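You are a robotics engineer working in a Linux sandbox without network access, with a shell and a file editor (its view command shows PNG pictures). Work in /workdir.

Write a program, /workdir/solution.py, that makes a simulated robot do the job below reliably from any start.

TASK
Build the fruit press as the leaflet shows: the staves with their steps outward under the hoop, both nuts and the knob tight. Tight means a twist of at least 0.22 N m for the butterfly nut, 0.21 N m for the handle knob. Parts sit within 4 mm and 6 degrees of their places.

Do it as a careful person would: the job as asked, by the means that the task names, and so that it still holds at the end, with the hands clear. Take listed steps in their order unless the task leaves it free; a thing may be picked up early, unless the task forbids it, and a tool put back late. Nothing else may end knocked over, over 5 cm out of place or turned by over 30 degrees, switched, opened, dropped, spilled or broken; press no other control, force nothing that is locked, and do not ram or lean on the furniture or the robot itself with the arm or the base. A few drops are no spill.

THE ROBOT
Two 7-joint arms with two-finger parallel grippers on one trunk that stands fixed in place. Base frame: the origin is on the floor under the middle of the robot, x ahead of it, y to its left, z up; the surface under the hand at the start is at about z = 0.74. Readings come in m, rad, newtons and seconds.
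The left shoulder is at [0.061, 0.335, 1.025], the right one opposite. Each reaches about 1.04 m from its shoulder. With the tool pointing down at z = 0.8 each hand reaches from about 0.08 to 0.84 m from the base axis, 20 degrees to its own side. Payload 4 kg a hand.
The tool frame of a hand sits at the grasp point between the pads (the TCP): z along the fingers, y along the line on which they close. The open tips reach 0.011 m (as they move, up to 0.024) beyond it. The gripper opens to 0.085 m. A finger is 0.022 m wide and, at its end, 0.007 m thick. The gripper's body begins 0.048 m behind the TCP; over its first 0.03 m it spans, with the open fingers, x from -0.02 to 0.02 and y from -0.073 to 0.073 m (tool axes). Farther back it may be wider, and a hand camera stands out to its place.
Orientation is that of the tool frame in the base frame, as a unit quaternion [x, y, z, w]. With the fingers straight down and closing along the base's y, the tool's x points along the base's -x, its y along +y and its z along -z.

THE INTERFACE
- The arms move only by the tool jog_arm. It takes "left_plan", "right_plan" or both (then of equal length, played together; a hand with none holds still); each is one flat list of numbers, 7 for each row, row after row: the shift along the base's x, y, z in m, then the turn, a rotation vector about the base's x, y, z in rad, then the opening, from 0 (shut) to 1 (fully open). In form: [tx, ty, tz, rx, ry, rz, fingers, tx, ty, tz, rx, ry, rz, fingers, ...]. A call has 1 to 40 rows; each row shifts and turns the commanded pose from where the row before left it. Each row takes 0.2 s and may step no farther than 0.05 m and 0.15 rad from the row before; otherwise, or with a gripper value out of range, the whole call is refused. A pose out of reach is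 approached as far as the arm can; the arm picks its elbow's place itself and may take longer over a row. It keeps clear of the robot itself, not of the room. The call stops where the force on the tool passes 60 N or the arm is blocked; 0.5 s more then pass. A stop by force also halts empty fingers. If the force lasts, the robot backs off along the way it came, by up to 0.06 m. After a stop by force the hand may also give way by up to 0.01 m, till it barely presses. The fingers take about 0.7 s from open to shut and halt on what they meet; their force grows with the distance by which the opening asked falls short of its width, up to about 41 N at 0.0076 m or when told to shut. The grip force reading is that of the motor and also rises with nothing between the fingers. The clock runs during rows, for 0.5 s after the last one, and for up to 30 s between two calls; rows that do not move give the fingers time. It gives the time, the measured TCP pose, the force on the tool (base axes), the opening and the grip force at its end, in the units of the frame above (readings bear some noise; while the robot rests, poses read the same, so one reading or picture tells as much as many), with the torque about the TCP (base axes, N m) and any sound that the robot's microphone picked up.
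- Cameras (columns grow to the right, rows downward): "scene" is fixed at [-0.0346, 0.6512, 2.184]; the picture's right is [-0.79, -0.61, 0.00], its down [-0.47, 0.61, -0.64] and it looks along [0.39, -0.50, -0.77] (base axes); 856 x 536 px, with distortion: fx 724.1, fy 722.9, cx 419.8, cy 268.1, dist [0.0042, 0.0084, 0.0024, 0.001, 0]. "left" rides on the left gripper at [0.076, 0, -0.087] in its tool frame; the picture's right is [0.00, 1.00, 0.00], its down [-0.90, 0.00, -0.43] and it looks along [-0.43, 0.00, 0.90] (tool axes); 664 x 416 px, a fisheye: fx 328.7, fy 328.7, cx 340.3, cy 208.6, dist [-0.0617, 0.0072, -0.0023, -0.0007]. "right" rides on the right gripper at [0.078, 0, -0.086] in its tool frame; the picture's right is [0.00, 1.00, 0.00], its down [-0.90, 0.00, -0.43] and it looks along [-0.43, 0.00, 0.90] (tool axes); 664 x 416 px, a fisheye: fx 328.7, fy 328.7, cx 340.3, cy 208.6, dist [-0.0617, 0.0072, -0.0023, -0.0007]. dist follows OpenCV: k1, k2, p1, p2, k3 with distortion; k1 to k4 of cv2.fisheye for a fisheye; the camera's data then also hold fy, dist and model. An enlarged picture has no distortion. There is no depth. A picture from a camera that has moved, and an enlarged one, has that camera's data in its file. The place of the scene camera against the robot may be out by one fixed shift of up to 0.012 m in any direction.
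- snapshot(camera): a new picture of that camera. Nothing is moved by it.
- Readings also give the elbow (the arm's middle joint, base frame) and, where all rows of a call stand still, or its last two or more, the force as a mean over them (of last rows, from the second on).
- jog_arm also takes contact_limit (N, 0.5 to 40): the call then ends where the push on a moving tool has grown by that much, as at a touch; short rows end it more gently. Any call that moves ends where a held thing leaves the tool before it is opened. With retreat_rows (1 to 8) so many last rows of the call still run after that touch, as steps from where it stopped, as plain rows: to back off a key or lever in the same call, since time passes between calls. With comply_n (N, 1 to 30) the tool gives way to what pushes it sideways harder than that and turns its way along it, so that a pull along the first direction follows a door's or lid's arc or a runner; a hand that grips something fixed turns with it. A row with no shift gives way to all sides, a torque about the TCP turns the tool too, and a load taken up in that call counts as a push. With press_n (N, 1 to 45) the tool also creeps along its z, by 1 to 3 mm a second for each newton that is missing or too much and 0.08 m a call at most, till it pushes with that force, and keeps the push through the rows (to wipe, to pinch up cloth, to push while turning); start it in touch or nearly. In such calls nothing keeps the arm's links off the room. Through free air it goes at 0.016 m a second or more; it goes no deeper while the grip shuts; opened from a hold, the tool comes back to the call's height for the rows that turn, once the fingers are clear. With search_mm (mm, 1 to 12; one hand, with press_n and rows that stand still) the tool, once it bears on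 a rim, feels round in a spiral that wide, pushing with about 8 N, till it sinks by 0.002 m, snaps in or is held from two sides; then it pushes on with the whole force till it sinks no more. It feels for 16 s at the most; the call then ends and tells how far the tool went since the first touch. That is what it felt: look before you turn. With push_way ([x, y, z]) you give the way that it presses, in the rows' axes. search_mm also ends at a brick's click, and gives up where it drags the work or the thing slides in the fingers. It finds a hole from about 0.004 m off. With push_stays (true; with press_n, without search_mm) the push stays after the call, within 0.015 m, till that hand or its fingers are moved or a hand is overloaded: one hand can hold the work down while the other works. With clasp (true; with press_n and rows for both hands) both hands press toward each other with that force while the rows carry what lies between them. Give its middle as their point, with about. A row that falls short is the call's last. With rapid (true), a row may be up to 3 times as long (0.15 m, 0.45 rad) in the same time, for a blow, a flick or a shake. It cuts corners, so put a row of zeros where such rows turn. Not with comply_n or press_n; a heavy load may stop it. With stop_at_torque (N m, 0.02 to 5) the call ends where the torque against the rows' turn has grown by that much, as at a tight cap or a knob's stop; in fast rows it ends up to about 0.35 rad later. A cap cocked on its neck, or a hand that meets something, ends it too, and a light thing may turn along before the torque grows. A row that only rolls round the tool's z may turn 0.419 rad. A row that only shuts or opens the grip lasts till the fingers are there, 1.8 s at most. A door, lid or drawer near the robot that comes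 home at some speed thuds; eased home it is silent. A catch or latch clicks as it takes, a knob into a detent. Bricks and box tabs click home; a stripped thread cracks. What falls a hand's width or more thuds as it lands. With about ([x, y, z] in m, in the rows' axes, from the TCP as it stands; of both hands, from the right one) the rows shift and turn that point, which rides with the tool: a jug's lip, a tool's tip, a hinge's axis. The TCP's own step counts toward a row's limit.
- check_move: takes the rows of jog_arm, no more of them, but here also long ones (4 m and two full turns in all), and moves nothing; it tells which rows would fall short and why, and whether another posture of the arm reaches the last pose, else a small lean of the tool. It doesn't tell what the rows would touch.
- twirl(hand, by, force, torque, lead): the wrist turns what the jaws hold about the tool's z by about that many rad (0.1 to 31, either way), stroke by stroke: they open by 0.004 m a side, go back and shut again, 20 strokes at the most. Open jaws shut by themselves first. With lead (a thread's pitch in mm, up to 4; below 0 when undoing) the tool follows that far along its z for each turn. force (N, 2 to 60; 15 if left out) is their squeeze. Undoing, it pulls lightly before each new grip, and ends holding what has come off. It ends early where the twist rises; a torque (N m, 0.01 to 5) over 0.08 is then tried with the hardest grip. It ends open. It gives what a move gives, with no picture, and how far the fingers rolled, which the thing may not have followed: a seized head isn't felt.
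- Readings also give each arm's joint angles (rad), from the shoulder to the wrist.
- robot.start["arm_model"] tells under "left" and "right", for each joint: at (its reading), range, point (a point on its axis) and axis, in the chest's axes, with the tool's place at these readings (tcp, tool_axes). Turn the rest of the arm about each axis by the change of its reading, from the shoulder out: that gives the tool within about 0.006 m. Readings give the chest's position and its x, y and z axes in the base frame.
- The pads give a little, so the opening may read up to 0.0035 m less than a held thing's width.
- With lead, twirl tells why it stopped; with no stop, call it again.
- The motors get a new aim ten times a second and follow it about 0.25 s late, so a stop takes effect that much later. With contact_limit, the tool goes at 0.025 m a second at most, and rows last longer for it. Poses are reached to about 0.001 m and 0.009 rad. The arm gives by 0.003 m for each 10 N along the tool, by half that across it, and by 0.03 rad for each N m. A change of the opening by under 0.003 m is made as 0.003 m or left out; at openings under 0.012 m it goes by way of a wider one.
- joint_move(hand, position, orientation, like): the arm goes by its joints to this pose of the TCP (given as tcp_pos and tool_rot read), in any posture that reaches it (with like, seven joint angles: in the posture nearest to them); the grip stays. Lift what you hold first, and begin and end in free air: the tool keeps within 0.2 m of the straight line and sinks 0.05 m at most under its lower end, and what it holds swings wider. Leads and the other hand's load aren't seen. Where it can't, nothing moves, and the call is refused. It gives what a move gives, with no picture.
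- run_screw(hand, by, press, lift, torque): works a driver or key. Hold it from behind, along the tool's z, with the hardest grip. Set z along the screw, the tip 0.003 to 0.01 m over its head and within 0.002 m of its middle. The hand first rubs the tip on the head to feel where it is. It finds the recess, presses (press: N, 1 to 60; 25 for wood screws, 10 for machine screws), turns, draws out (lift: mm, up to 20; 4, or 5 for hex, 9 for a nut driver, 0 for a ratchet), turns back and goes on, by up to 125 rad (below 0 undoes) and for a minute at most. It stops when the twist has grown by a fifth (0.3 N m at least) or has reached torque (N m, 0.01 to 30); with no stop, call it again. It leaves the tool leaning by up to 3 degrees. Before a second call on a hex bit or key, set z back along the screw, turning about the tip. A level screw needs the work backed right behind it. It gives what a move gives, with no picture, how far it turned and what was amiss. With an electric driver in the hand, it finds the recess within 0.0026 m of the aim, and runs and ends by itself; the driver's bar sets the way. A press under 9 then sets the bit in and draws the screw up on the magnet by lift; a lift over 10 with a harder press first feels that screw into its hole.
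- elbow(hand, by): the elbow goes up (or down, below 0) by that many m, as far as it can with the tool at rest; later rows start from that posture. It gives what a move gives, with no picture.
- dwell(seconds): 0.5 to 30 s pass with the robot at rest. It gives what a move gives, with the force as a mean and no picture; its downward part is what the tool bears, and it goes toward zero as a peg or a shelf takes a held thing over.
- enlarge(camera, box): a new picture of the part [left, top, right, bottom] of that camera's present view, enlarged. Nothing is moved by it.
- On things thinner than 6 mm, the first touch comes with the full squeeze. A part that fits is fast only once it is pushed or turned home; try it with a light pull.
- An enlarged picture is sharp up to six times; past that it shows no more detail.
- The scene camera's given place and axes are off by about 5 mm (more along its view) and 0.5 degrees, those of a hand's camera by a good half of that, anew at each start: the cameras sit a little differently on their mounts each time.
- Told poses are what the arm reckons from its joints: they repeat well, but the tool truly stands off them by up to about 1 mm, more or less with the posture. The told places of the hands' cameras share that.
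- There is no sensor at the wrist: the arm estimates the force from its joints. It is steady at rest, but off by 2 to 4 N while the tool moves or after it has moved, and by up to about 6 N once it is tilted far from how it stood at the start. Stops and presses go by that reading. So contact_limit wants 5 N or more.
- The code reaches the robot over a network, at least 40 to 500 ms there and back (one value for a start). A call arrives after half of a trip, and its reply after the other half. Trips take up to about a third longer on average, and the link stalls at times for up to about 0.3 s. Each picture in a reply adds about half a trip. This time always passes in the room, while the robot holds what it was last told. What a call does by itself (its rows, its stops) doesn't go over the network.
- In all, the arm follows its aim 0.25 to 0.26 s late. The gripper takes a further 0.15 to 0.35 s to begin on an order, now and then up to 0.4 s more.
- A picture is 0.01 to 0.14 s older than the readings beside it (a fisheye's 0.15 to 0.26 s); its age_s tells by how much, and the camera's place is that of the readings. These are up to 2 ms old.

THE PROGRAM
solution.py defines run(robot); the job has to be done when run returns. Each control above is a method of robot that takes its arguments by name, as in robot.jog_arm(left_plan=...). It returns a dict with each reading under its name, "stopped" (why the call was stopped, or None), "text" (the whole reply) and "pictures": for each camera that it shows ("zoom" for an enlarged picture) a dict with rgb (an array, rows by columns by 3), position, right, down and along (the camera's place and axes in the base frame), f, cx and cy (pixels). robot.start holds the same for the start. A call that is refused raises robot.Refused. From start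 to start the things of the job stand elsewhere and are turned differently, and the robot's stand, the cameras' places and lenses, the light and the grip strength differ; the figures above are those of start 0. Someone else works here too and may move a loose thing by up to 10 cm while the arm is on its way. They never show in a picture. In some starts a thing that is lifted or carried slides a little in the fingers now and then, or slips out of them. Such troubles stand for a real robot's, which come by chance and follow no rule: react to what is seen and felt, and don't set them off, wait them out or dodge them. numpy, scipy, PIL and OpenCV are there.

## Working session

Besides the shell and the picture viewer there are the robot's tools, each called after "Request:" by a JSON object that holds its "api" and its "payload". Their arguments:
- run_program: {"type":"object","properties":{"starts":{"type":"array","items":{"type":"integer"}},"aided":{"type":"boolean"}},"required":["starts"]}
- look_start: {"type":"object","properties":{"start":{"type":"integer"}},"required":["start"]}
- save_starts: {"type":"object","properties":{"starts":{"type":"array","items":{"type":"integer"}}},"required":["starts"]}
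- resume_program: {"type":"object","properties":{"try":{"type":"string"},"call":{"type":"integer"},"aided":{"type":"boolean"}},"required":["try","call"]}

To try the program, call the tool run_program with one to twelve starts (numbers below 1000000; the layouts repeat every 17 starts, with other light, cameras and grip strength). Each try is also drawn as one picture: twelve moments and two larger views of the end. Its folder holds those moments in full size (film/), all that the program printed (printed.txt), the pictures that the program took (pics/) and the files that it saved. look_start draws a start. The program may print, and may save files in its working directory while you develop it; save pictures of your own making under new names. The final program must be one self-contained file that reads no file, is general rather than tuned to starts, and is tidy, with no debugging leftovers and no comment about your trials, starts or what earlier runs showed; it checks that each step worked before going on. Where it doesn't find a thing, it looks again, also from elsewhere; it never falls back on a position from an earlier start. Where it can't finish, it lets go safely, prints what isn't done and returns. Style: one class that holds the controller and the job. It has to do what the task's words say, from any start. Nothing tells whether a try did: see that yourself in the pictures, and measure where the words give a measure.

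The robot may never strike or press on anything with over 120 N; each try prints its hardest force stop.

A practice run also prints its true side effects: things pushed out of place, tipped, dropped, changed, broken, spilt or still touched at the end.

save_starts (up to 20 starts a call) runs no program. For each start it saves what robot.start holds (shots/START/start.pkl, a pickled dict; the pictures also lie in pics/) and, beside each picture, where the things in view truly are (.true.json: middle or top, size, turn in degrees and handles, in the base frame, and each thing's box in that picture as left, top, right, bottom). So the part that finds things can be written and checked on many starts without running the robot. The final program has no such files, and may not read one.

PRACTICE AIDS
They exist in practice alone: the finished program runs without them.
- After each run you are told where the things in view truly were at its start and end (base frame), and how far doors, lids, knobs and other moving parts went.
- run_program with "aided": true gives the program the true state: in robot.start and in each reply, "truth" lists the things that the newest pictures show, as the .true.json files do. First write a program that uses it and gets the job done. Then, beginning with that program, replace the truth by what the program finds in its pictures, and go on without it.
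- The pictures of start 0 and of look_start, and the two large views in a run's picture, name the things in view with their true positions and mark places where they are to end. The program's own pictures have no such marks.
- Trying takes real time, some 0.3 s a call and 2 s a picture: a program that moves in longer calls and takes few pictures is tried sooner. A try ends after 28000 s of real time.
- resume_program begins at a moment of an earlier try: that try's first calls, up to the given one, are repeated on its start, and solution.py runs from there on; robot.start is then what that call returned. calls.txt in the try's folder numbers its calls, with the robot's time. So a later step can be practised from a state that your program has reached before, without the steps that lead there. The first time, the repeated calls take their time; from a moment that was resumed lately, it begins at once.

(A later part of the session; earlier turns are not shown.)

```bash
cd /workdir && ls && cat dev/build.sh dev/debug.py && wc -l src/*.py && tail -60 runs/010_start9/log.txt
```

```text
__pycache__
dev
pics
runs
shots
solution.py
src
start0
#!/bin/bash
# build.sh [final | extra.py]
cd /workdir
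if [ "$1" = final ]; then cat src/[a-z]_*.py > solution.py; else cat src/[a-z]_*.py dev/debug.py $1 > solution.py; fi
python3 -m py_compile solution.py && wc -l solution.py


# ======================================================================== dev only
import pickle, traceback, time as _time
_Base = PressBuilder
def _log(*a):
    with open("log.txt", "a") as f: print(*a, file=f)
class PressBuilder(_Base):
    n = 0; calls = 0; SAVE = True
    def debug(self, *a): _log("   ", *a)
    def call(self, control, **k):
        t0 = _time.time(); r = _Base.call(self, control, **k); self.calls += 1; self.spent = getattr(self, 'spent', {}); self.spent[control] = round(self.spent.get(control, 0) + _time.time() - t0, 1)
        if control not in ("enlarge", "snapshot"):
            h = k.get("hand") or ("left" if "left_plan" in k else "right")
            o = {a: b for a, b in k.items() if not a.endswith("_plan") and a != "hand"}
            _log(f"#{self.calls} t{r['time']:.0f} {control[:5]} {h[0]} n{len(k.get(h + '_plan', [])) // 7}", o or "", r[h + "_tcp_pos"], "F", r[h + "_contact_force"], "w", r[h + "_width"], "q7", r[h + "_joint angles"][6], "el", round(r[h + "_elbow"][2], 2), ("STOP " + r["stopped"].replace("the force on the tool changed by as much as", "limit")[8:90]) if r["stopped"] else "")
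            if control != "jog_arm" or "search_mm" in k: _log("      TEXT", " | ".join(l for l in r["text"].split("\n") if not l.startswith(("left_", "right_", "chest", "time"))))
        else: self._pic = list(r["pictures"].values())[-1] if control == "snapshot" else r["pictures"]["zoom"]
        self.last = r
        try:
            st = {a: b for a, b in self.__dict__.items() if a in ("opening", "mount", "table_edge", "surveys")}
            st["things"] = {n: {a: b for a, b in t.__dict__.items() if a != "shape"} for n, t in self.things.items()}
            self.states = getattr(self, "states", {}); self.states[self.calls] = pickle.dumps(st)
        except Exception as e: _log("state", e)
        return r
    def picture(self, hand, points=None):
        v = _Base.picture(self, hand, points); self.n += 1; v.n = self.n; v.rgb = self._pic["rgb"]; v.im = None
        d = {a: b for a, b in self._pic.items() if a != "rgb"}; d.update(width=v.width, mount=self.mount[hand], hand=hand, call=self.calls, things={n: (t.parent, t.place, self.where(t)) for n, t in self.things.items()})
        pickle.dump(d, open(f"v{v.n:03d}.pkl", "wb")); cv2.imwrite(f"v{v.n:03d}.jpg", v.rgb[:, :, ::-1], [1, 95])
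        return v
    def match(self, views, things, frame, limits, *a, **k):
        m, ag = _Base.match(self, views, things, frame, limits, *a, **k)
        if len(views) <= 2 and views[0].fisheye is None:
            for v in views:
                if v.im is None: v.im = np.ascontiguousarray(v.rgb[:, :, ::-1])
                pts = visible_edges(v, [(s, m @ p) for s, p in self.bodies(things)], self.bodies(self.others(things)) + [(gripper_model(v.width, False), v.tool)])[0]
                for u in project(v, pts): cv2.circle(v.im, tuple(np.round(u * 16).astype(int)), 12, (255, 255, 0) if things[0].parent else (0, 255, 0), -1, cv2.LINE_AA, 4)
                cv2.imwrite(f"o{v.n:03d}.jpg", v.im, [1, 88])
            _log(f"    v{v.n} fit {things[0].name}+{len(things) - 1} ag {ag:.2f} n {len(pts)} d", np.round(numbers(inv(frame) @ m @ frame) * 1000, 1))
        return m, ag
    def survey(self, *a, **k):
        _Base.survey(self, *a, **k)
        _log("SURVEY edge", round(self.table_edge, 3), {t.name: None if t.place is None else np.round(numbers(t.place), 3)[[0, 1, 5]].tolist() for t in self.children(None)})
    def restore(self, path, call):
        st = pickle.loads(pickle.load(open(path, "rb"))[call]); th = st.pop("things"); self.__dict__.update(st)
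        for n, d in th.items(): self.things[n].__dict__.update(d)
def run(robot):
    np.set_printoptions(suppress=True, linewidth=200)
    b = PressBuilder(robot); t0 = _time.time()
    try: MAIN(b)
    except Exception: _log(traceback.format_exc()); print(traceback.format_exc()[-100:])
    _log("real", round(_time.time() - t0), getattr(b, "spent", "")); pickle.dump(getattr(b, "states", {}), open("states.pkl", "wb"))
def MAIN(b): b.run()
  155 src/a_geometry.py
  221 src/b_shapes.py
  219 src/c_pictures.py
  406 src/d_builder.py
 1001 total
#100 t212 jog_a l n1  [0.6727, 0.1831, 0.8505] F [-0.2, -1.5, -0.5] w 0.0062 q7 1.204 el 1.24 
#101 t217 jog_a l n21  [0.4789, -0.0622, 1.0409] F [-0.4, -1.6, -1.0] w 0.0062 q7 -0.48 el 1.34 
    v29 fit basin+5 ag 0.83 n 1860 d [-0.1  0.3 -1.3  0.5 -0.6  0.4]
    v29 fit stave 1+0 ag 0.36 n 165 d [-0.   0.  -0.   1.1 -0.4  0.1]
    v29 fit stave 1+0 ag 0.55 n 152 d [ -2.7  -0.1  -0.7   3.8 -33.7  -0.8]
#103 t220 jog_a l n10  [0.482, -0.0621, 0.8796] F [0.7, -2.6, -0.7] w 0.0062 q7 -0.579 el 1.32 
    v30 fit basin+5 ag 0.84 n 1168 d [ 0.  -0.2 -1.6  0.8 -0.5  3.6]
    v30 fit stave 1+0 ag 0.61 n 118 d [ 0.   0.  -0.  -0.4  0.2  0.2]
    v30 fit stave 1+0 ag 0.63 n 119 d [ 0.3  0.  -0.4 -0.1  0.8  0.1]
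    align [-0.5 -0.4  5.2 -1.1  6.4 -4.4]
#105 t222 jog_a l n2  [0.482, -0.0624, 0.875] F [0.3, -1.7, 3.0] w 0.0062 q7 -0.579 el 1.31 
    left [ 0.1 -1.6  0.9 -7.1 -2.1 -4.9]
#106 t223 jog_a l n2  [0.4821, -0.0637, 0.8753] F [1.0, -1.1, 3.3] w 0.0062 q7 -0.581 el 1.31 
    left [-0.5 -0.5  1.2 -7.1 -2.1 -4.9]
#107 t224 jog_a l n2  [0.4809, -0.0642, 0.8751] F [2.4, -1.3, 3.4] w 0.0062 q7 -0.585 el 1.31 
#108 t226 jog_a l n11 {'contact_limit': 14} [0.4803, -0.0645, 0.8746] F [-2.6, 1.7, 1.8] w 0.0062 q7 -0.579 el 1.31 STOP in row 5 (left hand): limit was asked; the commanded pose now lies on the row's li
    insert stave 1 short by 22.3
#109 t227 jog_a l n2  [0.4807, -0.0644, 0.879] F [1.3, 0.9, -0.1] w 0.0062 q7 -0.578 el 1.32 
    v31 fit basin+5 ag 0.85 n 1204 d [-0.2 -0.3 -1.8  0.7  0.1 -3. ]
    v31 fit stave 1+0 ag 0.57 n 122 d [-0.  -0.  -0.   2.3 -0.4 -0.3]
    v31 fit stave 1+0 ag 0.54 n 123 d [  0.3  -0.   -0.1   1.5 -21.7  -0.2]
    align [ 0.2  1.7  4.6 -4.9 -2.  -1.3]
#111 t229 jog_a l n2  [0.482, -0.0621, 0.8749] F [0.6, -1.0, 0.4] w 0.0062 q7 -0.578 el 1.31 
    v32 fit basin+5 ag 0.85 n 1143 d [ 0.2  0.1 -1.6  0.9  0.5 -0.4]
    v32 fit stave 1+0 ag 0.52 n 116 d [ 0.   0.  -0.  -0.8  0.2  0.2]
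    v32 fit stave 1+0 ag 0.54 n 115 d [ 1.6 -0.   2.4  0.6 -4.6 -0.1]
    align [ 0.3 -0.   0.5  3.8 -3.5  7.3]
#113 t230 jog_a l n2  [0.4819, -0.0625, 0.8748] F [-0.7, -0.9, 0.9] w 0.0062 q7 -0.579 el 1.32 
    left [-1.1 -1.4  0.8 -3.6  7.1 -1.5]
#114 t232 jog_a l n2  [0.4804, -0.0633, 0.8749] F [0.1, 0.4, 0.7] w 0.0062 q7 -0.581 el 1.32 
    left [-0.2 -0.   0.9 -3.6  7.1 -1.5]
#115 t233 jog_a l n11 {'contact_limit': 14} [0.4805, -0.0636, 0.8746] F [2.1, -1.9, 1.2] w 0.0062 q7 -0.581 el 1.32 STOP in row 5 (left hand): limit was asked; the commanded pose now lies on the row's li
    insert stave 1 short by 22.4
#116 t234 jog_a l n2  [0.4806, -0.0635, 0.8789] F [-2.2, -0.5, -1.5] w 0.0062 q7 -0.578 el 1.32 
    v33 fit basin+5 ag 0.85 n 1160 d [-0.1 -0.1 -1.8  0.6  0.5  0.1]
    v33 fit stave 1+0 ag 0.57 n 121 d [-0.  -0.  -0.   1.7 -0.5 -0.1]
    v33 fit stave 1+0 ag 0.59 n 122 d [  0.7  -0.    0.5   0.8 -29.5  -0.1]
    align [ 0.1  1.1  4.4 -4.   6.8 -1.7]
#118 t236 jog_a l n2  [0.4817, -0.0619, 0.8742] F [-0.8, -2.9, -3.2] w 0.0062 q7 -0.567 el 1.31 
    left [ 0.4 -1.3  0.4  1.1 -4.  -1.7]
#119 t237 jog_a l n2  [0.4814, -0.0628, 0.8744] F [-1.4, -1.3, -2.1] w 0.0062 q7 -0.569 el 1.32 
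    left [ 0.2 -0.3  0.6  1.1 -4.  -1.7]
#120 t240 jog_a l n11 {'contact_limit': 14} [0.4814, -0.0628, 0.8568] F [0.4, -0.4, 0.8] w 0.0062 q7 -0.576 el 1.31 STOP in row 9 (left hand): limit was asked; the commanded pose now lies on the row's li
    insert stave 1 short by 4.8
#121 t241 jog_a l n2  [0.4814, -0.0625, 0.8785] F [0.7, -0.1, -1.0] w 0.0062 q7 -0.562 el 1.32 
Traceback (most recent call last):
  File "solution.py", line 1051, in run
    try: MAIN(b)
         ~~~~^^^
  File "solution.py", line 1054, in MAIN
    def MAIN(b): b.run()
                 ~~~~~^^
  File "solution.py", line 991, in run
    self.insert(hand, stave, basin, free.pop(index))
    ~~~~~~~~~~~^^^^^^^^^^^^^^^^^^^^^^^^^^^^^^^^^^^^^
  File "solution.py", line 972, in insert
    raise RuntimeError(f"the {thing.name} did not go in")
RuntimeError: the stave 1 did not go in

real 333 {'jog_arm': 277.5, 'enlarge': 33.5, 'snapshot': 7.9}
```

```bash
cd /workdir && cat src/a_geometry.py src/b_shapes.py
```

```text
"""Builds the table-top fruit press from its loose parts, in the leaflet's order.

Every part has a small solid model. The hand cameras first find the parts by colour and outline; the
models' edges are then fitted to enlarged pictures before each grasp and before each insertion, so that
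the held part and its seat are always measured against each other in one picture.

A pose is a 4x4 matrix. Models are written in mm, everything else is in m, rad and N.
"""
import functools
import itertools
from types import SimpleNamespace as Record

import cv2
import numpy as np
from numpy.linalg import inv, norm
from scipy.spatial import ConvexHull
from scipy.spatial.transform import Rotation

MM = 0.001
DEG = np.pi / 180


# ---------------------------------------------------------------- poses

def pose(x=0.0, y=0.0, z=0.0, rx=0.0, ry=0.0, rz=0.0):
    """The pose with this position and rotation vector."""
    matrix = np.eye(4)
    matrix[:3, :3] = Rotation.from_rotvec((rx, ry, rz)).as_matrix()
    matrix[:3, 3] = x, y, z
    return matrix


def numbers(matrix):
    """Position and rotation vector of a pose."""
    return np.r_[matrix[:3, 3], Rotation.from_matrix(matrix[:3, :3]).as_rotvec()]


def pose_of_axes(position, x, y, z):
    return pose(*position, *Rotation.from_matrix(np.column_stack((x, y, z))).as_rotvec())


def apply(matrix, points):
    return np.asarray(points) @ matrix[:3, :3].T + matrix[:3, 3]


def unit(vectors):
    return vectors / np.maximum(norm(vectors, axis=-1, keepdims=True), 1e-12)


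def wrap(angle):
    return (angle + np.pi) % (2 * np.pi) - np.pi


def heading(vector):
    return np.arctan2(vector[1], vector[0])


def raised(matrix, height):
    return pose(z=height) @ matrix


def grid(*axes):
    return np.stack(np.meshgrid(*axes, indexing="ij"), -1).reshape(-1, len(axes))


DOWN = pose(rx=np.pi)
HALF_TURN = pose(rz=np.pi)


# ---------------------------------------------------------------- solid models

def rectangle(x0, x1, y0, y1, z):
    return np.array([(x0, y0, z), (x1, y0, z), (x1, y1, z), (x0, y1, z)], float)


def circle(radius, z, x=0.0, corners=48):
    angles = np.arange(corners) * 2 * np.pi / corners
    return np.column_stack((x + radius * np.cos(angles), radius * np.sin(angles), np.full(corners, z)))


def loft(sections, colour=None, rims=None, sides=True, hole=False, solid=True, turn=0.0):
    """A convex body (or a hole) through cross-sections that run counter-clockwise, from the bottom up.

    Its edges are rows of: start, end, the normals of both faces, and whether it shows only as an outline.
    """
    here = apply(pose(rz=turn), np.array(sections) * MM)
    ahead = np.roll(here, -1, 1)
    count = here.shape[1]
    walls = unit(np.cross((ahead - here)[:-1] + (ahead - here)[1:], np.diff(here + ahead, axis=0)))
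    walls *= -1 if hole else 1
    lid = np.tile(unit(np.cross(here[-1], ahead[-1]).sum(0)), (1, count, 1))
    faces = np.concatenate((walls[:1] if hole else -lid, walls, lid))
    edges = [np.zeros((0, 13))]
    for k in range(len(here)) if rims is None else rims:
        edges.append(np.column_stack((here[k], ahead[k], faces[k], faces[k + 1], np.zeros(count))))
    for k in range(len(walls) if sides and not hole else 0):
        edges.append(np.column_stack((here[k], here[k + 1], walls[k], np.roll(walls[k], 1, 0),
                                      np.full(count, count > 12))))
    corners = here[:, ::max(1, count // 24)].reshape(-1, 3) if solid and not hole else None
    return Record(edges=np.vstack(edges), corners=corners, colour=colour)


def box(x0, x1, y0, y1, z0, z1, colour=None, **options):
    return loft([rectangle(x0, x1, y0, y1, z) for z in (z0, z1)], colour, **options)


def lathe(profile, colour=None, x=0.0, corners=48, **options):
    return loft([circle(radius, z, x, corners) for radius, z in profile], colour, **options)


def plate(outline, y0, y1, colour=None, **options):
    """A flat body with this outline in x and z, between two planes of y."""
    return loft([[(x, y, z) for x, z in outline] for y in (y1, y0)], colour, **options)


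def model(pieces, spacing=2.0):
    """Joins pieces: points along their edges for the pictures, and convex hulls for sight and clearance."""
    edges = np.vstack([piece.edges for piece in pieces])
    counts = np.maximum(1, np.round(norm(edges[:, 3:6] - edges[:, :3], axis=1) / (spacing * MM))).astype(int)
    along = np.concatenate([(np.arange(count) + 0.5) / count for count in counts])
    edges = np.repeat(edges, counts, 0)
    spans = edges[:, 3:6] - edges[:, :3]
    solids = [piece for piece in pieces if piece.corners is not None]
    hulls = [np.unique(ConvexHull(piece.corners).equations.round(6), axis=0) for piece in solids]
    points = edges[:, :3] + along[:, None] * spans
    low, high = points.min(0), points.max(0)
    bulk = np.vstack([points] + [piece.corners for piece in solids])
    bulk = bulk[np.unique(np.floor(bulk / (4 * MM)), axis=0, return_index=True)[1]]
    return Record(points=points, tangents=unit(spans), normals=edges[:, 6:12].reshape(-1, 2, 3),
                  smooth=edges[:, 12] > 0, solids=solids, bulk=bulk, planes=np.vstack(hulls),
                  firsts=np.cumsum([0] + [len(hull) for hull in hulls[:-1]]),
                  low=low, high=high, middle=(low + high) / 2, radius=norm(high - low) / 2)


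def distances(shape, points):
    """How far each point is outside each solid of a model (negative inside)."""
    return np.maximum.reduceat(points @ shape.planes[:, :3].T + shape.planes[:, 3], shape.firsts, axis=1)


def hidden(shape, points, eye):
    """Which points the model hides from the eye, all in the model's frame."""
    rays = eye - points
    share = np.clip(((shape.middle - points) * rays).sum(1) / (rays * rays).sum(1), 0, 1)
    result = norm(points + share[:, None] * rays - shape.middle, axis=1) < shape.radius
    if result.any():
        points, rays = points[result] + 0.3 * MM * unit(rays[result]), rays[result]
        slope = rays @ shape.planes[:, :3].T
        slope[np.abs(slope) < 1e-12] = 1e-12
        crossing = -(points @ shape.planes[:, :3].T + shape.planes[:, 3] + 0.1 * MM) / slope
        enters = np.maximum.reduceat(np.where(slope < 0, crossing, 0), shape.firsts, axis=1)
        leaves = np.minimum.reduceat(np.where(slope > 0, crossing, 1), shape.firsts, axis=1)
        result[result] = (np.maximum(enters, 0) < np.minimum(leaves, 1)).any(1)
    return result


# ---------------------------------------------------------------- the parts

POST = 98.1
SLOT_ANGLES = (18 + 36 * np.arange(10)) * DEG
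BOTH_ENDS = (0, np.pi)


def basin_model():
    """The posts stand on its x axis and the spout points along -y."""
    pieces = [lathe([(81.8, 0), (86, 24)], "red", corners=96),
              lathe([(82, 5), (82, 24)], corners=96, hole=True, rims=[1]),
              lathe([(74.2, 5), (74.2, 27.8)], corners=96, rims=[1], sides=False, solid=False),
              lathe([(41.8, 5), (41.8, 27.8)], hole=True, rims=[1]),
              box(-15, 15, -117, -84, 8, 16, "red", rims=[1], sides=False)]
    for angle in SLOT_ANGLES:
        pieces.append(loft([rectangle(49.92, 61.23, -14.13, 14.13, 26.3), rectangle(48.75, 62.4, -15.3, 15.3, 27.8)],
                           hole=True, turn=angle))
    for end in BOTH_ENDS:
        pieces += [box(80, 112, -20, 20, 0, 5, "red", rims=[1], sides=False, turn=end),
                   lathe([(11, 4), (11, 26)], "red", POST, 16, rims=[], sides=False, turn=end),
                   lathe([(6.9, 26), (6.9, 140)], None, POST, 24, rims=[1], turn=end),
                   lathe([(4, 140), (4, 177.3), (3.2, 178.3)], None, POST, 24, rims=[2], turn=end)]
    return model(pieces, 2.5)


def stave_model():
    """Its step faces +y."""
    top = [rectangle(-14, 14, -5.5, 0.9, 79), rectangle(-14, 14, -5.5, 0.9, 95), rectangle(-11.4, 11.4, -5.5, -3, 102)]
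    return model([box(-14, 14, -5.5, 5.5, 0, 79, "wood"), loft(top, "wood", rims=[1, 2])], 2)


def hoop_model():
    """Its lugs lie on the y axis."""
    pieces = [lathe([(62.1, 0), (62.1, 15.5)], corners=96, solid=False),
              lathe([(59.1, 0), (59.1, 15.5)], corners=96, hole=True)]
    pieces += [box(-6, 6, 62, 84, 0.5, 14, "red", turn=end) for end in BOTH_ENDS]
    pieces += [box(59.3, 61.5, -8, 8, 0, 15.5, "red", rims=[], sides=False, turn=k * 15 * DEG) for k in range(24)]
    return model(pieces, 2)


def beam_model():
    """The beam along x, with the press plate below it and the screw above."""
    pieces = [box(-112, 112, -16, 16, 40, 60, "wood"),
              lathe([(46, 0), (46, 12)], "wood"),
              lathe([(13.4, 60), (13.4, 67)], corners=6, turn=30 * DEG),
              lathe([(6, 67), (6, 82)], corners=16, rims=[], sides=False),
              lathe([(10, 82), (10, 85)], corners=32),
              box(-5, 5, -5, 5, 85, 94),
              lathe([(4, 97), (4, 111), (3.2, 112)], corners=24, rims=[2])]
    pieces += [lathe([(4.76, 40), (4.76, 60)], None, POST, 24, hole=True, rims=[1], turn=end) for end in BOTH_ENDS]
    return model(pieces, 1.5)


def handle_model():
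    pieces = [lathe([(13, 0), (13, 12)], "red", corners=32), box(-5.1, 5.1, -5.1, 5.1, 0, 12, hole=True, rims=[1])]
    for end in BOTH_ENDS:
        pieces += [lathe([(6, 0), (8.9, 3), (8.9, 9), (6, 12)], "red", 58.2, 24, rims=[1, 2, 3], turn=end),
                   box(10, 58, -5.8, 5.8, 2.5, 9.3, "red", turn=end)]
    return model(pieces, 1)


def nut_model():
    wing = [(7, 3), (12.6, 3.7), (18.8, 12), (18.8, 20), (12.7, 20), (7, 10.7)]
    pieces = [lathe([(9, 0), (7.5, 10.7)], "brass", corners=32),
              lathe([(4.4, 0), (4.4, 10.7)], corners=24, hole=True, rims=[1])]
    return model(pieces + [plate(wing, -1.8, 1.8, "brass", turn=end) for end in BOTH_ENDS], 0.7)


def knob_model():
    flutes = 1 + 0.028 * np.cos(np.arange(48) * np.pi / 2)
    profile = [(14.95, 0), (14.95, 15), (14.07, 18.3), (9, 21.4)]
    return model([loft([circle(radius * flutes, z) for radius, z in profile], "black", rims=[0, 2, 3])], 1)


SHAPES = {"basin": basin_model(), "stave": stave_model(), "hoop": hoop_model(), "beam": beam_model(),
          "handle": handle_model(), "nut": nut_model(), "knob": knob_model(),
          "rack": model([box(-94, 94, -17, 17, 0, 19, "wood")]),
          "leaflet": model([plate([(0, 0), (175, 0), (141, 265)], -211, 211, "paper")], 10)}


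# ---------------------------------------------------------------- the robot

HANDS = ("left", "right")
SIDE = {"left": 1, "right": -1}
SHOULDER = {hand: np.array([0.061, 0.335 * SIDE[hand], 1.025]) for hand in HANDS}
UPPER_ARM, FOREARM, WRIST_TO_TCP = 0.4208, 0.3143, 0.3095
FULL_WIDTH = 0.0852
NOMINAL_MOUNT = pose_of_axes((0.0764, 0, -0.0863), (0, 1, 0), (-0.9026, 0, -0.4305), (-0.4305, 0, 0.9026))


def tip_reach(width):
    """How far the fingertips stand beyond the TCP at this opening."""
    return (11 + 57.15 * (np.cos(np.arcsin(width / (114.3 * MM) - 0.1)) - 0.764)) * MM


@functools.lru_cache(maxsize=256)
def gripper_model(width, whole=True):
    """The fingers at this opening, in the tool frame; whole adds the wrist and what it carries."""
    half, tip = width / MM / 2, tip_reach(width) / MM
    root = tip - 37.4
    pieces = [loft([rectangle(-20, 20, -45, 45, -98), rectangle(-20, 20, -45, 45, -80),
                    rectangle(-20, 20, -12, 12, -47)])]
    for end in BOTH_ENDS:
        pieces += [loft([rectangle(-x, x, half, half + 6.6, z) for x, z in ((11, root), (11, tip - 3), (8, tip))],
                        turn=end),
                   box(-8, 8, half + 6.6, half + 15.5, root, tip - 7, turn=end),
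                   loft([rectangle(-19.5, 19.5, 6, 19, -72), rectangle(-19.5, 19.5, half, half + 13, root)], turn=end),
                   loft([rectangle(-14, 14, 40, 70, -75), rectangle(-14, 14, half, half + 31, root)], turn=end)]
    if whole:
        pieces += [lathe([(40, -300), (40, -96)], corners=12), box(38, 102, -14, 14, -118, -80),
                   box(-56, -30, -20, 20, -118, -82), box(0, 83, -56, 56, -167, -142)]
    return model(pieces, 6)


def pads_model():
    """The wide-open pads in detail, from which a hand camera learns how it sits on its mount."""
    arc = [(6.3 + 4.7 * np.cos(angle), 6.3 + 4.7 * np.sin(angle)) for angle in np.linspace(0, np.pi / 2, 5)]
    outline = [(-11, -26.4), (11, -26.4)] + arc + [(-x, z) for x, z in reversed(arc)]
    pieces = []
    for end in BOTH_ENDS:
        pieces += [plate(outline, 44.16, 49.2, sides=False, turn=end),
                   plate(outline, 42.6, 44.16, rims=[1], sides=False, turn=end)]
    for piece in pieces:
        piece.edges = piece.edges[np.maximum(piece.edges[:, 2], piece.edges[:, 5]) > -20 * MM]
    return model(pieces, 1)


def strain(hand, tool):
    """How awkward a pose is for the arm with its elbow up; infinite where it is out of reach."""
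    wrist = tool[:3, 3] - WRIST_TO_TCP * tool[:3, 2] - SHOULDER[hand]
    stretch = norm(wrist)
    if not 0.3 < stretch < 0.728:
        return np.inf
    outward = wrist / stretch
    foot = (UPPER_ARM ** 2 - FOREARM ** 2 + stretch ** 2) / (2 * stretch)
    elbow = foot * outward + np.sqrt(UPPER_ARM ** 2 - foot ** 2) * unit((0, 0, 1) - outward[2] * outward)
    forearm = unit(wrist - elbow) @ tool[:3, :3]
    bend, roll = np.arccos(forearm[2]), abs(heading(forearm))
    if not 0.35 < bend < 1.97 or roll > 2.65:
        return np.inf
    return 0.1 * roll + 2 * max(0, roll - 2.1) + 30 * max(0, stretch - 0.69) + 3 * max(0, bend - 1.85)


def drawn_in(hand, tool):
    """The pose itself if the arm reaches it, or else the first that it does on the way to its shoulder."""
    inward = unit((SHOULDER[hand] - tool[:3, 3]) * (1, 1, 0))
    nearer = (pose(*inward * distance) @ tool for distance in np.arange(0, 0.25, 0.005))
    return next((option for option in nearer if np.isfinite(strain(hand, option))), tool)


def ascent(hand, tool, height):
    """The way up from a pose to a height: straight up, and inward where the arm's reach demands it."""
    rise = max(0.0, height - tool[2, 3])
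    if np.isfinite(strain(hand, raised(tool, rise))):
        return [raised(tool, rise)]
    return [drawn_in(hand, raised(tool, part)) for part in np.linspace(0, rise, 2 + int(rise / 0.05))[1:]]


def tilt_and_swing(hand, tool, roll=0.0):
    """An orientation as a tilt from straight down and a heading, wound so that the wrist is near this roll."""
    axis = np.cross((0, 0, -1), tool[:3, 2])
    tilt = unit(axis) * np.arctan2(norm(axis), -tool[2, 2])
    bearing = heading(tool[:3, 3] - WRIST_TO_TCP * tool[:3, 2] - SHOULDER[hand]) + roll
    return np.r_[tilt[:2], bearing + wrap(heading(pose(0, 0, 0, *-tilt)[:3, :3] @ tool[:3, 0]) - bearing)]


def glide(hand, start, goal, roll, pace):
    """Poses, one for each row, that ease from start to goal without winding the wrist past its end."""
    first = np.r_[start[:3, 3], tilt_and_swing(hand, start, roll)]
    change = np.r_[goal[:3, 3], tilt_and_swing(hand, goal)] - first
    if abs(wrap(change[5])) < 0.3:
        change[5] = wrap(change[5])
    rows = max(norm(change[:3]) / pace, norm(change[3:]) / 0.135, 1)
    count = int(rows + 2.99) if rows > 1 else 1
    speeds = np.minimum(np.minimum(np.arange(count) + 1, count - np.arange(count)), 3)
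    states = first + np.cumsum(speeds)[:, None] / speeds.sum() * change
    return [pose(*state[:5]) @ pose(rz=state[5]) @ DOWN for state in states]


# ---------------------------------------------------------------- how the parts are held and where they go

def grasp(centre, yaw, tilt, depth, width, final=True, cost=0.0):
    """Pads that meet a part round centre and close along its y turned by yaw; their tips go depth farther (mm).

    A final grasp is good for fitting the part; the others serve only to move it.
    """
    place = pose(*np.array(centre) * MM, rz=yaw * DEG) @ pose(ry=tilt * DEG) @ DOWN
    beyond = (depth - 4.5 * abs(np.sin(2 * tilt * DEG))) * MM
    return Record(place=place @ pose(z=beyond - tip_reach(width * MM)), width=width * MM, final=final,
                  cost=cost + abs(tilt) / 10)


TILTS = (0, 6, -6, 12, -12, 18, -18, 25, -25)
FLIPS = (0, 180)
GRASPS = {
    "stave": [grasp((0, -2.3, 91.5), yaw, tilt, 10.5, 6.4) for yaw in FLIPS for tilt in TILTS],
    "hoop": [grasp((0, 75.5 * end, 7.5), -90 * end + flip, tilt, 5.5, 12, not flip)
             for end in (1, -1) for flip in FLIPS for tilt in TILTS],
    "beam": [grasp((26 * np.cos(yaw * DEG), 0, 51), yaw, tilt, 8, 32) for yaw in FLIPS for tilt in TILTS],
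    "handle": [grasp((0, 0, 6.5), flip + yaw, tilt, 4.5, 26, cost=abs(yaw) / 10)
               for flip in FLIPS for yaw in (0, 20, -20) for tilt in TILTS],
    "nut": [grasp((0, 0, 16), 90 + flip, tilt, 7, 37.6, not tilt) for flip in FLIPS for tilt in TILTS],
    "knob": [grasp((0, 0, 9), yaw, tilt, 6, 29.7, not tilt) for yaw in range(15, 360, 30) for tilt in TILTS],
    "basin": [grasp((63.2 * np.cos(yaw * DEG), 63.2 * np.sin(yaw * DEG), 18), yaw + 90 + flip, 0, 7, 45.6)
              for yaw in range(0, 360, 10) for flip in FLIPS],
}

SLOT_FLOOR = 9 * MM
SLOTS = [pose(rz=angle) @ pose(55.57 * MM, 0, SLOT_FLOOR, rz=-90 * DEG) for angle in SLOT_ANGLES]
RACK_SLOTS = [pose(36 * MM * k, 0, 5 * MM) for k in range(-2, 3)]

# For each part: the height above its seat at which it begins to engage.
ENTRY = {"stave": 27.8 * MM - SLOT_FLOOR, "hoop": 23 * MM, "beam": 38.3 * MM, "nut": 18.3 * MM, "handle": 27 * MM,
         "knob": 15 * MM}

# For each thing: the colour by which it is sought, and the headings that are tried, in degrees.
LOOKS = {"leaflet": ("paper", range(-30, 31, 3)), "basin": ("red", range(0, 360, 6)), "beam": ("wood", range(0, 180, 5)),
         "rack": ("wood", range(0, 180, 5)), "hoop": ("red", range(0, 180, 6)), "handle": ("red", range(0, 180, 6)),
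         "stave": ("wood", range(0, 360, 6)), "nut": ("brass", range(0, 180, 10)), "knob": ("black", (0, 15))}
```

```bash
cd /workdir && cat src/c_pictures.py
```

```text
# ---------------------------------------------------------------- pictures

def make_view(picture, mount, width):
    """A picture with its camera's true pose and the features in which edges and colours are sought."""
    told = pose_of_axes(picture["position"], picture["right"], picture["down"], picture["along"])
    tool = told @ inv(NOMINAL_MOUNT)
    red, green, blue = cv2.split(np.log(cv2.GaussianBlur(picture["rgb"].astype(np.float32), (0, 0), 0.8) + 20))
    return Record(tool=tool, camera=tool @ mount, width=width, f=picture["f"], centre=(picture["cx"], picture["cy"]),
                  fisheye=picture["dist"][:4] if picture.get("model") == "fisheye" else None,
                  features=np.dstack(((red + green + blue) / 3, 1.5 * (red - green), 1.5 * (green - blue))))


def project(view, points):
    """Pixels of points that are given in the base frame."""
    local = apply(inv(view.camera), points)
    if view.fisheye is None:
        scale = 1 / np.maximum(local[:, 2], 1e-4)
    else:
        radius = np.maximum(np.hypot(local[:, 0], local[:, 1]), 1e-9)
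        angle = np.arctan2(radius, local[:, 2])
        scale = angle * np.polyval([*view.fisheye[::-1], 1], np.minimum(angle, 1.3) ** 2) / radius
    return local[:, :2] * scale[:, None] * view.f + view.centre


def in_picture(view, pixels):
    inside = ((pixels > 4) & (pixels < np.array(view.features.shape[1::-1]) - 5)).all(1)
    return inside if view.fisheye is None else inside & (norm(pixels - view.centre, axis=1) < 0.94 * view.f)


def visible_edges(view, bodies, blockers):
    """Points and tangents of those edges of the bodies that the camera sees. A body is a model and its pose."""
    eye = view.camera[:3, 3]
    points, tangents = [], []
    for shape, place in bodies:
        facing = np.einsum("ijk,ik->ij", shape.normals, unit(apply(inv(place), eye) - shape.points))
        seen = np.where(shape.smooth, facing.prod(1) < 0, facing.max(1) > 0.02)
        points.append(apply(place, shape.points[seen]))
        tangents.append(shape.tangents[seen] @ place[:3, :3].T)
    points, tangents = np.vstack(points), np.vstack(tangents)
    keep = in_picture(view, project(view, points)) & (norm(np.cross(tangents, unit(points - eye)), axis=1) > 0.25)
    for shape, place in bodies + blockers:
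        keep[keep] = ~hidden(shape, apply(inv(place), points[keep]), apply(inv(place), eye))
    return points[keep], tangents[keep]


def edge_strengths(view, points, tangents, frame, span):
    """The picture's contrast within span pixels across each edge, and how the edge shifts as the frame moves."""
    pixels = project(view, points)
    along = unit(project(view, points + 1e-4 * tangents) - pixels)
    across = along[:, ::-1] * (-1, 1)
    axes = frame[:3, :3].T
    motions = [*axes, *(np.cross(axis, points - frame[:3, 3]) for axis in axes)]
    shifts = np.column_stack([((project(view, points + 1e-5 * motion) - pixels) * across).sum(1) / 1e-5
                              for motion in motions])
    line = pixels[:, None] + np.arange(-span - 1, span + 2)[:, None] * across[:, None]
    values = sum(cv2.remap(view.features, (line + side * along[:, None]).astype(np.float32), None, cv2.INTER_LINEAR,
                           borderMode=cv2.BORDER_REPLICATE) for side in (-2, 0, 2)) / 3
    return norm(values[:, 2:] - values[:, :-2], axis=2), shifts


def ridges(strengths):
    """The strengths with all but their clear local maxima set to zero."""
    inner = strengths[:, 1:-1]
    return np.pad(inner * ((inner >= strengths[:, :-2]) & (inner > strengths[:, 2:]) & (inner > 0.03)), ((0, 0), (1, 1)))


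def vote(strengths, shifts, limits):
    """The motion, within the limits, that brings most edges onto contrast."""
    span = strengths.shape[1] // 2
    travel = limits * np.percentile(np.abs(shifts), 80, axis=0)
    step = max(1.5, travel.max() / 15)
    counts = (travel / step).astype(int) * (travel >= np.sort(travel)[-3])
    motions = grid(*(np.linspace(-limit, limit, 2 * count + 1) * (count > 0) for limit, count in zip(limits, counts)))
    some = np.unique(np.linspace(0, len(shifts) - 1, 500).astype(int))
    reward = np.minimum(ridges(strengths[some]) / 0.15, 1)
    reward = np.max([np.roll(reward, k, 1) * np.exp(-0.5 * (k / step) ** 2) for k in range(-6, 7)], axis=0)
    columns = (motions.astype(np.float32) @ shifts[some].T.astype(np.float32) + span + 0.5).astype(np.int32)
    total = reward[np.arange(len(some)), np.clip(columns, 0, 2 * span)].mean(1)
    return motions[np.argmax(total - 0.01 * ((motions / limits) ** 2).sum(1))]


def nearest_edges(strengths):
    """Offset, in pixels, and weight of the most likely edge on each line."""
    span = strengths.shape[1] // 2
    offsets = np.arange(-span, span + 1)
    peaks = ridges(strengths)
    best = np.clip(np.argmax(np.sqrt(peaks) * np.exp(-1.4 * (offsets / span) ** 2), axis=1), 1, 2 * span - 1)
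    rows = np.arange(len(best))
    before, top, after = (strengths[rows, best + k] for k in (-1, 0, 1))
    fraction = np.clip(0.5 * (before - after) / np.minimum(before - 2 * top + after, -1e-9), -0.5, 0.5)
    return offsets[best] + fraction, np.minimum(peaks[rows, best] / 0.15, 1)


def fit_edges(views, bodies, blockers, frame, limits):
    """Moves bodies as one, by about the limits along and round the frame's axes at most, to match the views.

    Returns that motion, in the base frame, and the share of the visible edges that the pictures bear out.
    """
    limits = np.array(limits, float)
    motion = np.zeros(6)
    for stage, span in enumerate((None, 6, 4, 3, 3)):
        if stage < 2:
            begun = frame @ pose(*motion) @ inv(frame)
            moved = [(shape, begun @ place) for shape, place in bodies]
            sights = [(view, *visible_edges(view, moved, blockers(view))) for view in views]
            sights = [sight for sight in sights if len(sight[1]) > 20]
            if not sights:
                return np.eye(4), 0.0
        if span is None:
            span = int(min(110, 8 + max(np.abs(edge_strengths(*sight, frame, 1)[1] * limits).sum(1).max()
                                        for sight in sights)))
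        now = frame @ pose(*motion)
        since = now @ inv(frame) @ inv(begun)
        found = [edge_strengths(view, apply(since, points), tangents, now, span) for view, points, tangents in sights]
        strengths, shifts = (np.vstack(part) for part in zip(*found))
        if stage == 0:
            motion = vote(strengths, shifts, limits)
            continue
        offsets, weights = nearest_edges(strengths)
        prior, step = (8 / limits) ** 2, np.zeros(6)
        for _ in range(6):
            trust = weights / (1 + ((offsets - shifts @ step) / max(0.7, span / 4)) ** 2) ** 1.5
            step = np.linalg.solve(shifts.T @ (shifts * trust[:, None]) + np.diag(prior),
                                   shifts.T @ (trust * offsets) - prior * motion)
        motion = numbers(pose(*motion) @ pose(*step))
    agreed = (weights > 0) & (np.abs(offsets - shifts @ step) < 1.2)
    return frame @ pose(*motion) @ inv(frame), agreed.mean()


# ---------------------------------------------------------------- maps of the table

TABLE = 0.74
CELL = 2 * MM
MAP_X, MAP_Y = np.arange(0.2, 1.0, CELL), np.arange(-0.72, 0.64, CELL)
LEVELS = (4 * MM, 10 * MM, 50 * MM)


def outline_mask(view, bodies, margin):
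    """The pixels that the bodies cover, widened by a margin."""
    mask = np.zeros(view.features.shape[:2], np.uint8)
    for shape, place in bodies:
        for solid in shape.solids:
            corners = solid.corners
            if len(corners) <= 12:
                corners = np.vstack([(corners[:, None] * share + corners * (1 - share)).reshape(-1, 3)
                                     for share in (0, 0.25, 0.5)])
            pixels = project(view, apply(place, corners))
            cv2.fillConvexPoly(mask, cv2.convexHull(pixels.round().astype(np.int32)), 1)
    return cv2.dilate(mask, np.ones((2 * margin + 1, 2 * margin + 1), np.uint8)) > 0


def add_maps(view):
    """Gives a wide view its colour pictures, and the pixel and weight of every map cell at each level."""
    shape = len(MAP_X), len(MAP_Y)
    view.cells, view.weights = [], []
    for level in LEVELS:
        points = grid(MAP_X, MAP_Y, [TABLE + level])
        pixels = project(view, points)
        view.cells.append(pixels.reshape(*shape, 2).astype(np.float32))
        weights = in_picture(view, pixels) * (0.3 / norm(points - view.camera[:3, 3], axis=1)) ** 4
        view.weights.append(weights.reshape(shape).astype(np.float32))
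    view.fingers = outline_mask(view, [(gripper_model(view.width, False), view.tool)], 10)
    on_table = (view.weights[0] > 0) & (np.abs(MAP_X - 0.6) < 0.15)[:, None] & (np.abs(MAP_Y) < 0.55)
    columns, rows = view.cells[0][on_table].astype(int).T
    grey = np.median(view.features[rows, columns][~view.fingers[rows, columns]], axis=0)
    luma, redness, yellowness = cv2.split(view.features - grey)
    luma = luma - cv2.medianBlur(np.clip(luma * 40 + 128, 0, 255).astype(np.uint8), 61) / np.float32(40) + 3.2
    warm = np.clip((redness + yellowness - 0.25) / 0.5, 0, 1)
    view.colours = {"red": np.clip((redness - 0.25) / 0.4, 0, 1), "wood": np.clip((yellowness - 0.2) / 0.3, 0, 1),
                    "brass": np.clip((yellowness - 0.4 * redness - 0.1) / 0.3, 0, 1), "warm": warm,
                    "black": np.clip((-luma - 0.1) / 0.35, 0, 1) * (1 - warm), "paper": np.clip(luma / 0.15, -1, 1)}
    return view


def colour_maps(views, colour, known):
    """At each level, how strongly the views show this colour at each cell; known bodies are left out."""
    total, weight = np.zeros((2, len(LEVELS), len(MAP_X), len(MAP_Y)), np.float32)
    for view in views:
        clear = (~(view.fingers | outline_mask(view, known, 3))).astype(np.float32)
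        for k, cells in enumerate(view.cells):
            both = cv2.remap(np.dstack((view.colours[colour] * clear, clear)), cells, None, cv2.INTER_LINEAR)
            total[k] += both[..., 0] * view.weights[k]
            weight[k] += both[..., 1] * view.weights[k]
    return total / (weight + 0.02)


def stencil(bodies):
    """At each level, square pictures that are positive inside the bodies' coloured solids and negative round them."""
    reach = max(norm(apply(place, shape.points)[:, :2], axis=1).max() for shape, place in bodies)
    steps = np.arange(-int(reach / CELL) - 7, int(reach / CELL) + 8) * CELL
    gap = np.full((len(LEVELS), len(steps), len(steps)), 1.0)
    for k, (shape, place) in itertools.product(range(len(LEVELS)), bodies):
        coloured = [solid.colour is not None for solid in shape.solids]
        gaps = distances(shape, apply(inv(place), grid(steps, steps, [LEVELS[k]])))[:, coloured].min(1)
        gap[k] = np.minimum(gap[k], gaps.reshape(gap[k].shape))
    inside = (gap < 0) & (gap > -8 * MM)
    outside = (gap > 4 * MM) & (gap < 12 * MM) & inside.any((1, 2), keepdims=True)
    return (inside / inside.sum() - outside / outside.sum()).astype(np.float32)


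def best_matches(maps, stencils, yaws, allowed, count):
    """The best few (score, pose) of stencils on maps, at least 2 cm apart."""
    middle = (stencils.shape[1] - 1) / 2
    best, best_yaw = np.full(allowed.shape, -1, np.float32), np.zeros(allowed.shape)
    for yaw in yaws:
        turn = cv2.getRotationMatrix2D((middle, middle), yaw / DEG, 1)
        score = sum(cv2.filter2D(level, -1, cv2.warpAffine(kernel, turn, kernel.shape), borderType=cv2.BORDER_CONSTANT)
                    for level, kernel in zip(maps, stencils) if kernel.any())
        best_yaw[score > best] = yaw
        best = np.maximum(best, score)
    best[~allowed] = -1
    matches = []
    for _ in range(count):
        row, column = np.unravel_index(best.argmax(), best.shape)
        matches.append((float(best[row, column]), pose(MAP_X[row], MAP_Y[column], TABLE, rz=best_yaw[row, column])))
        cv2.circle(best, (int(column), int(row)), 10, -1, -1)
    return matches
```

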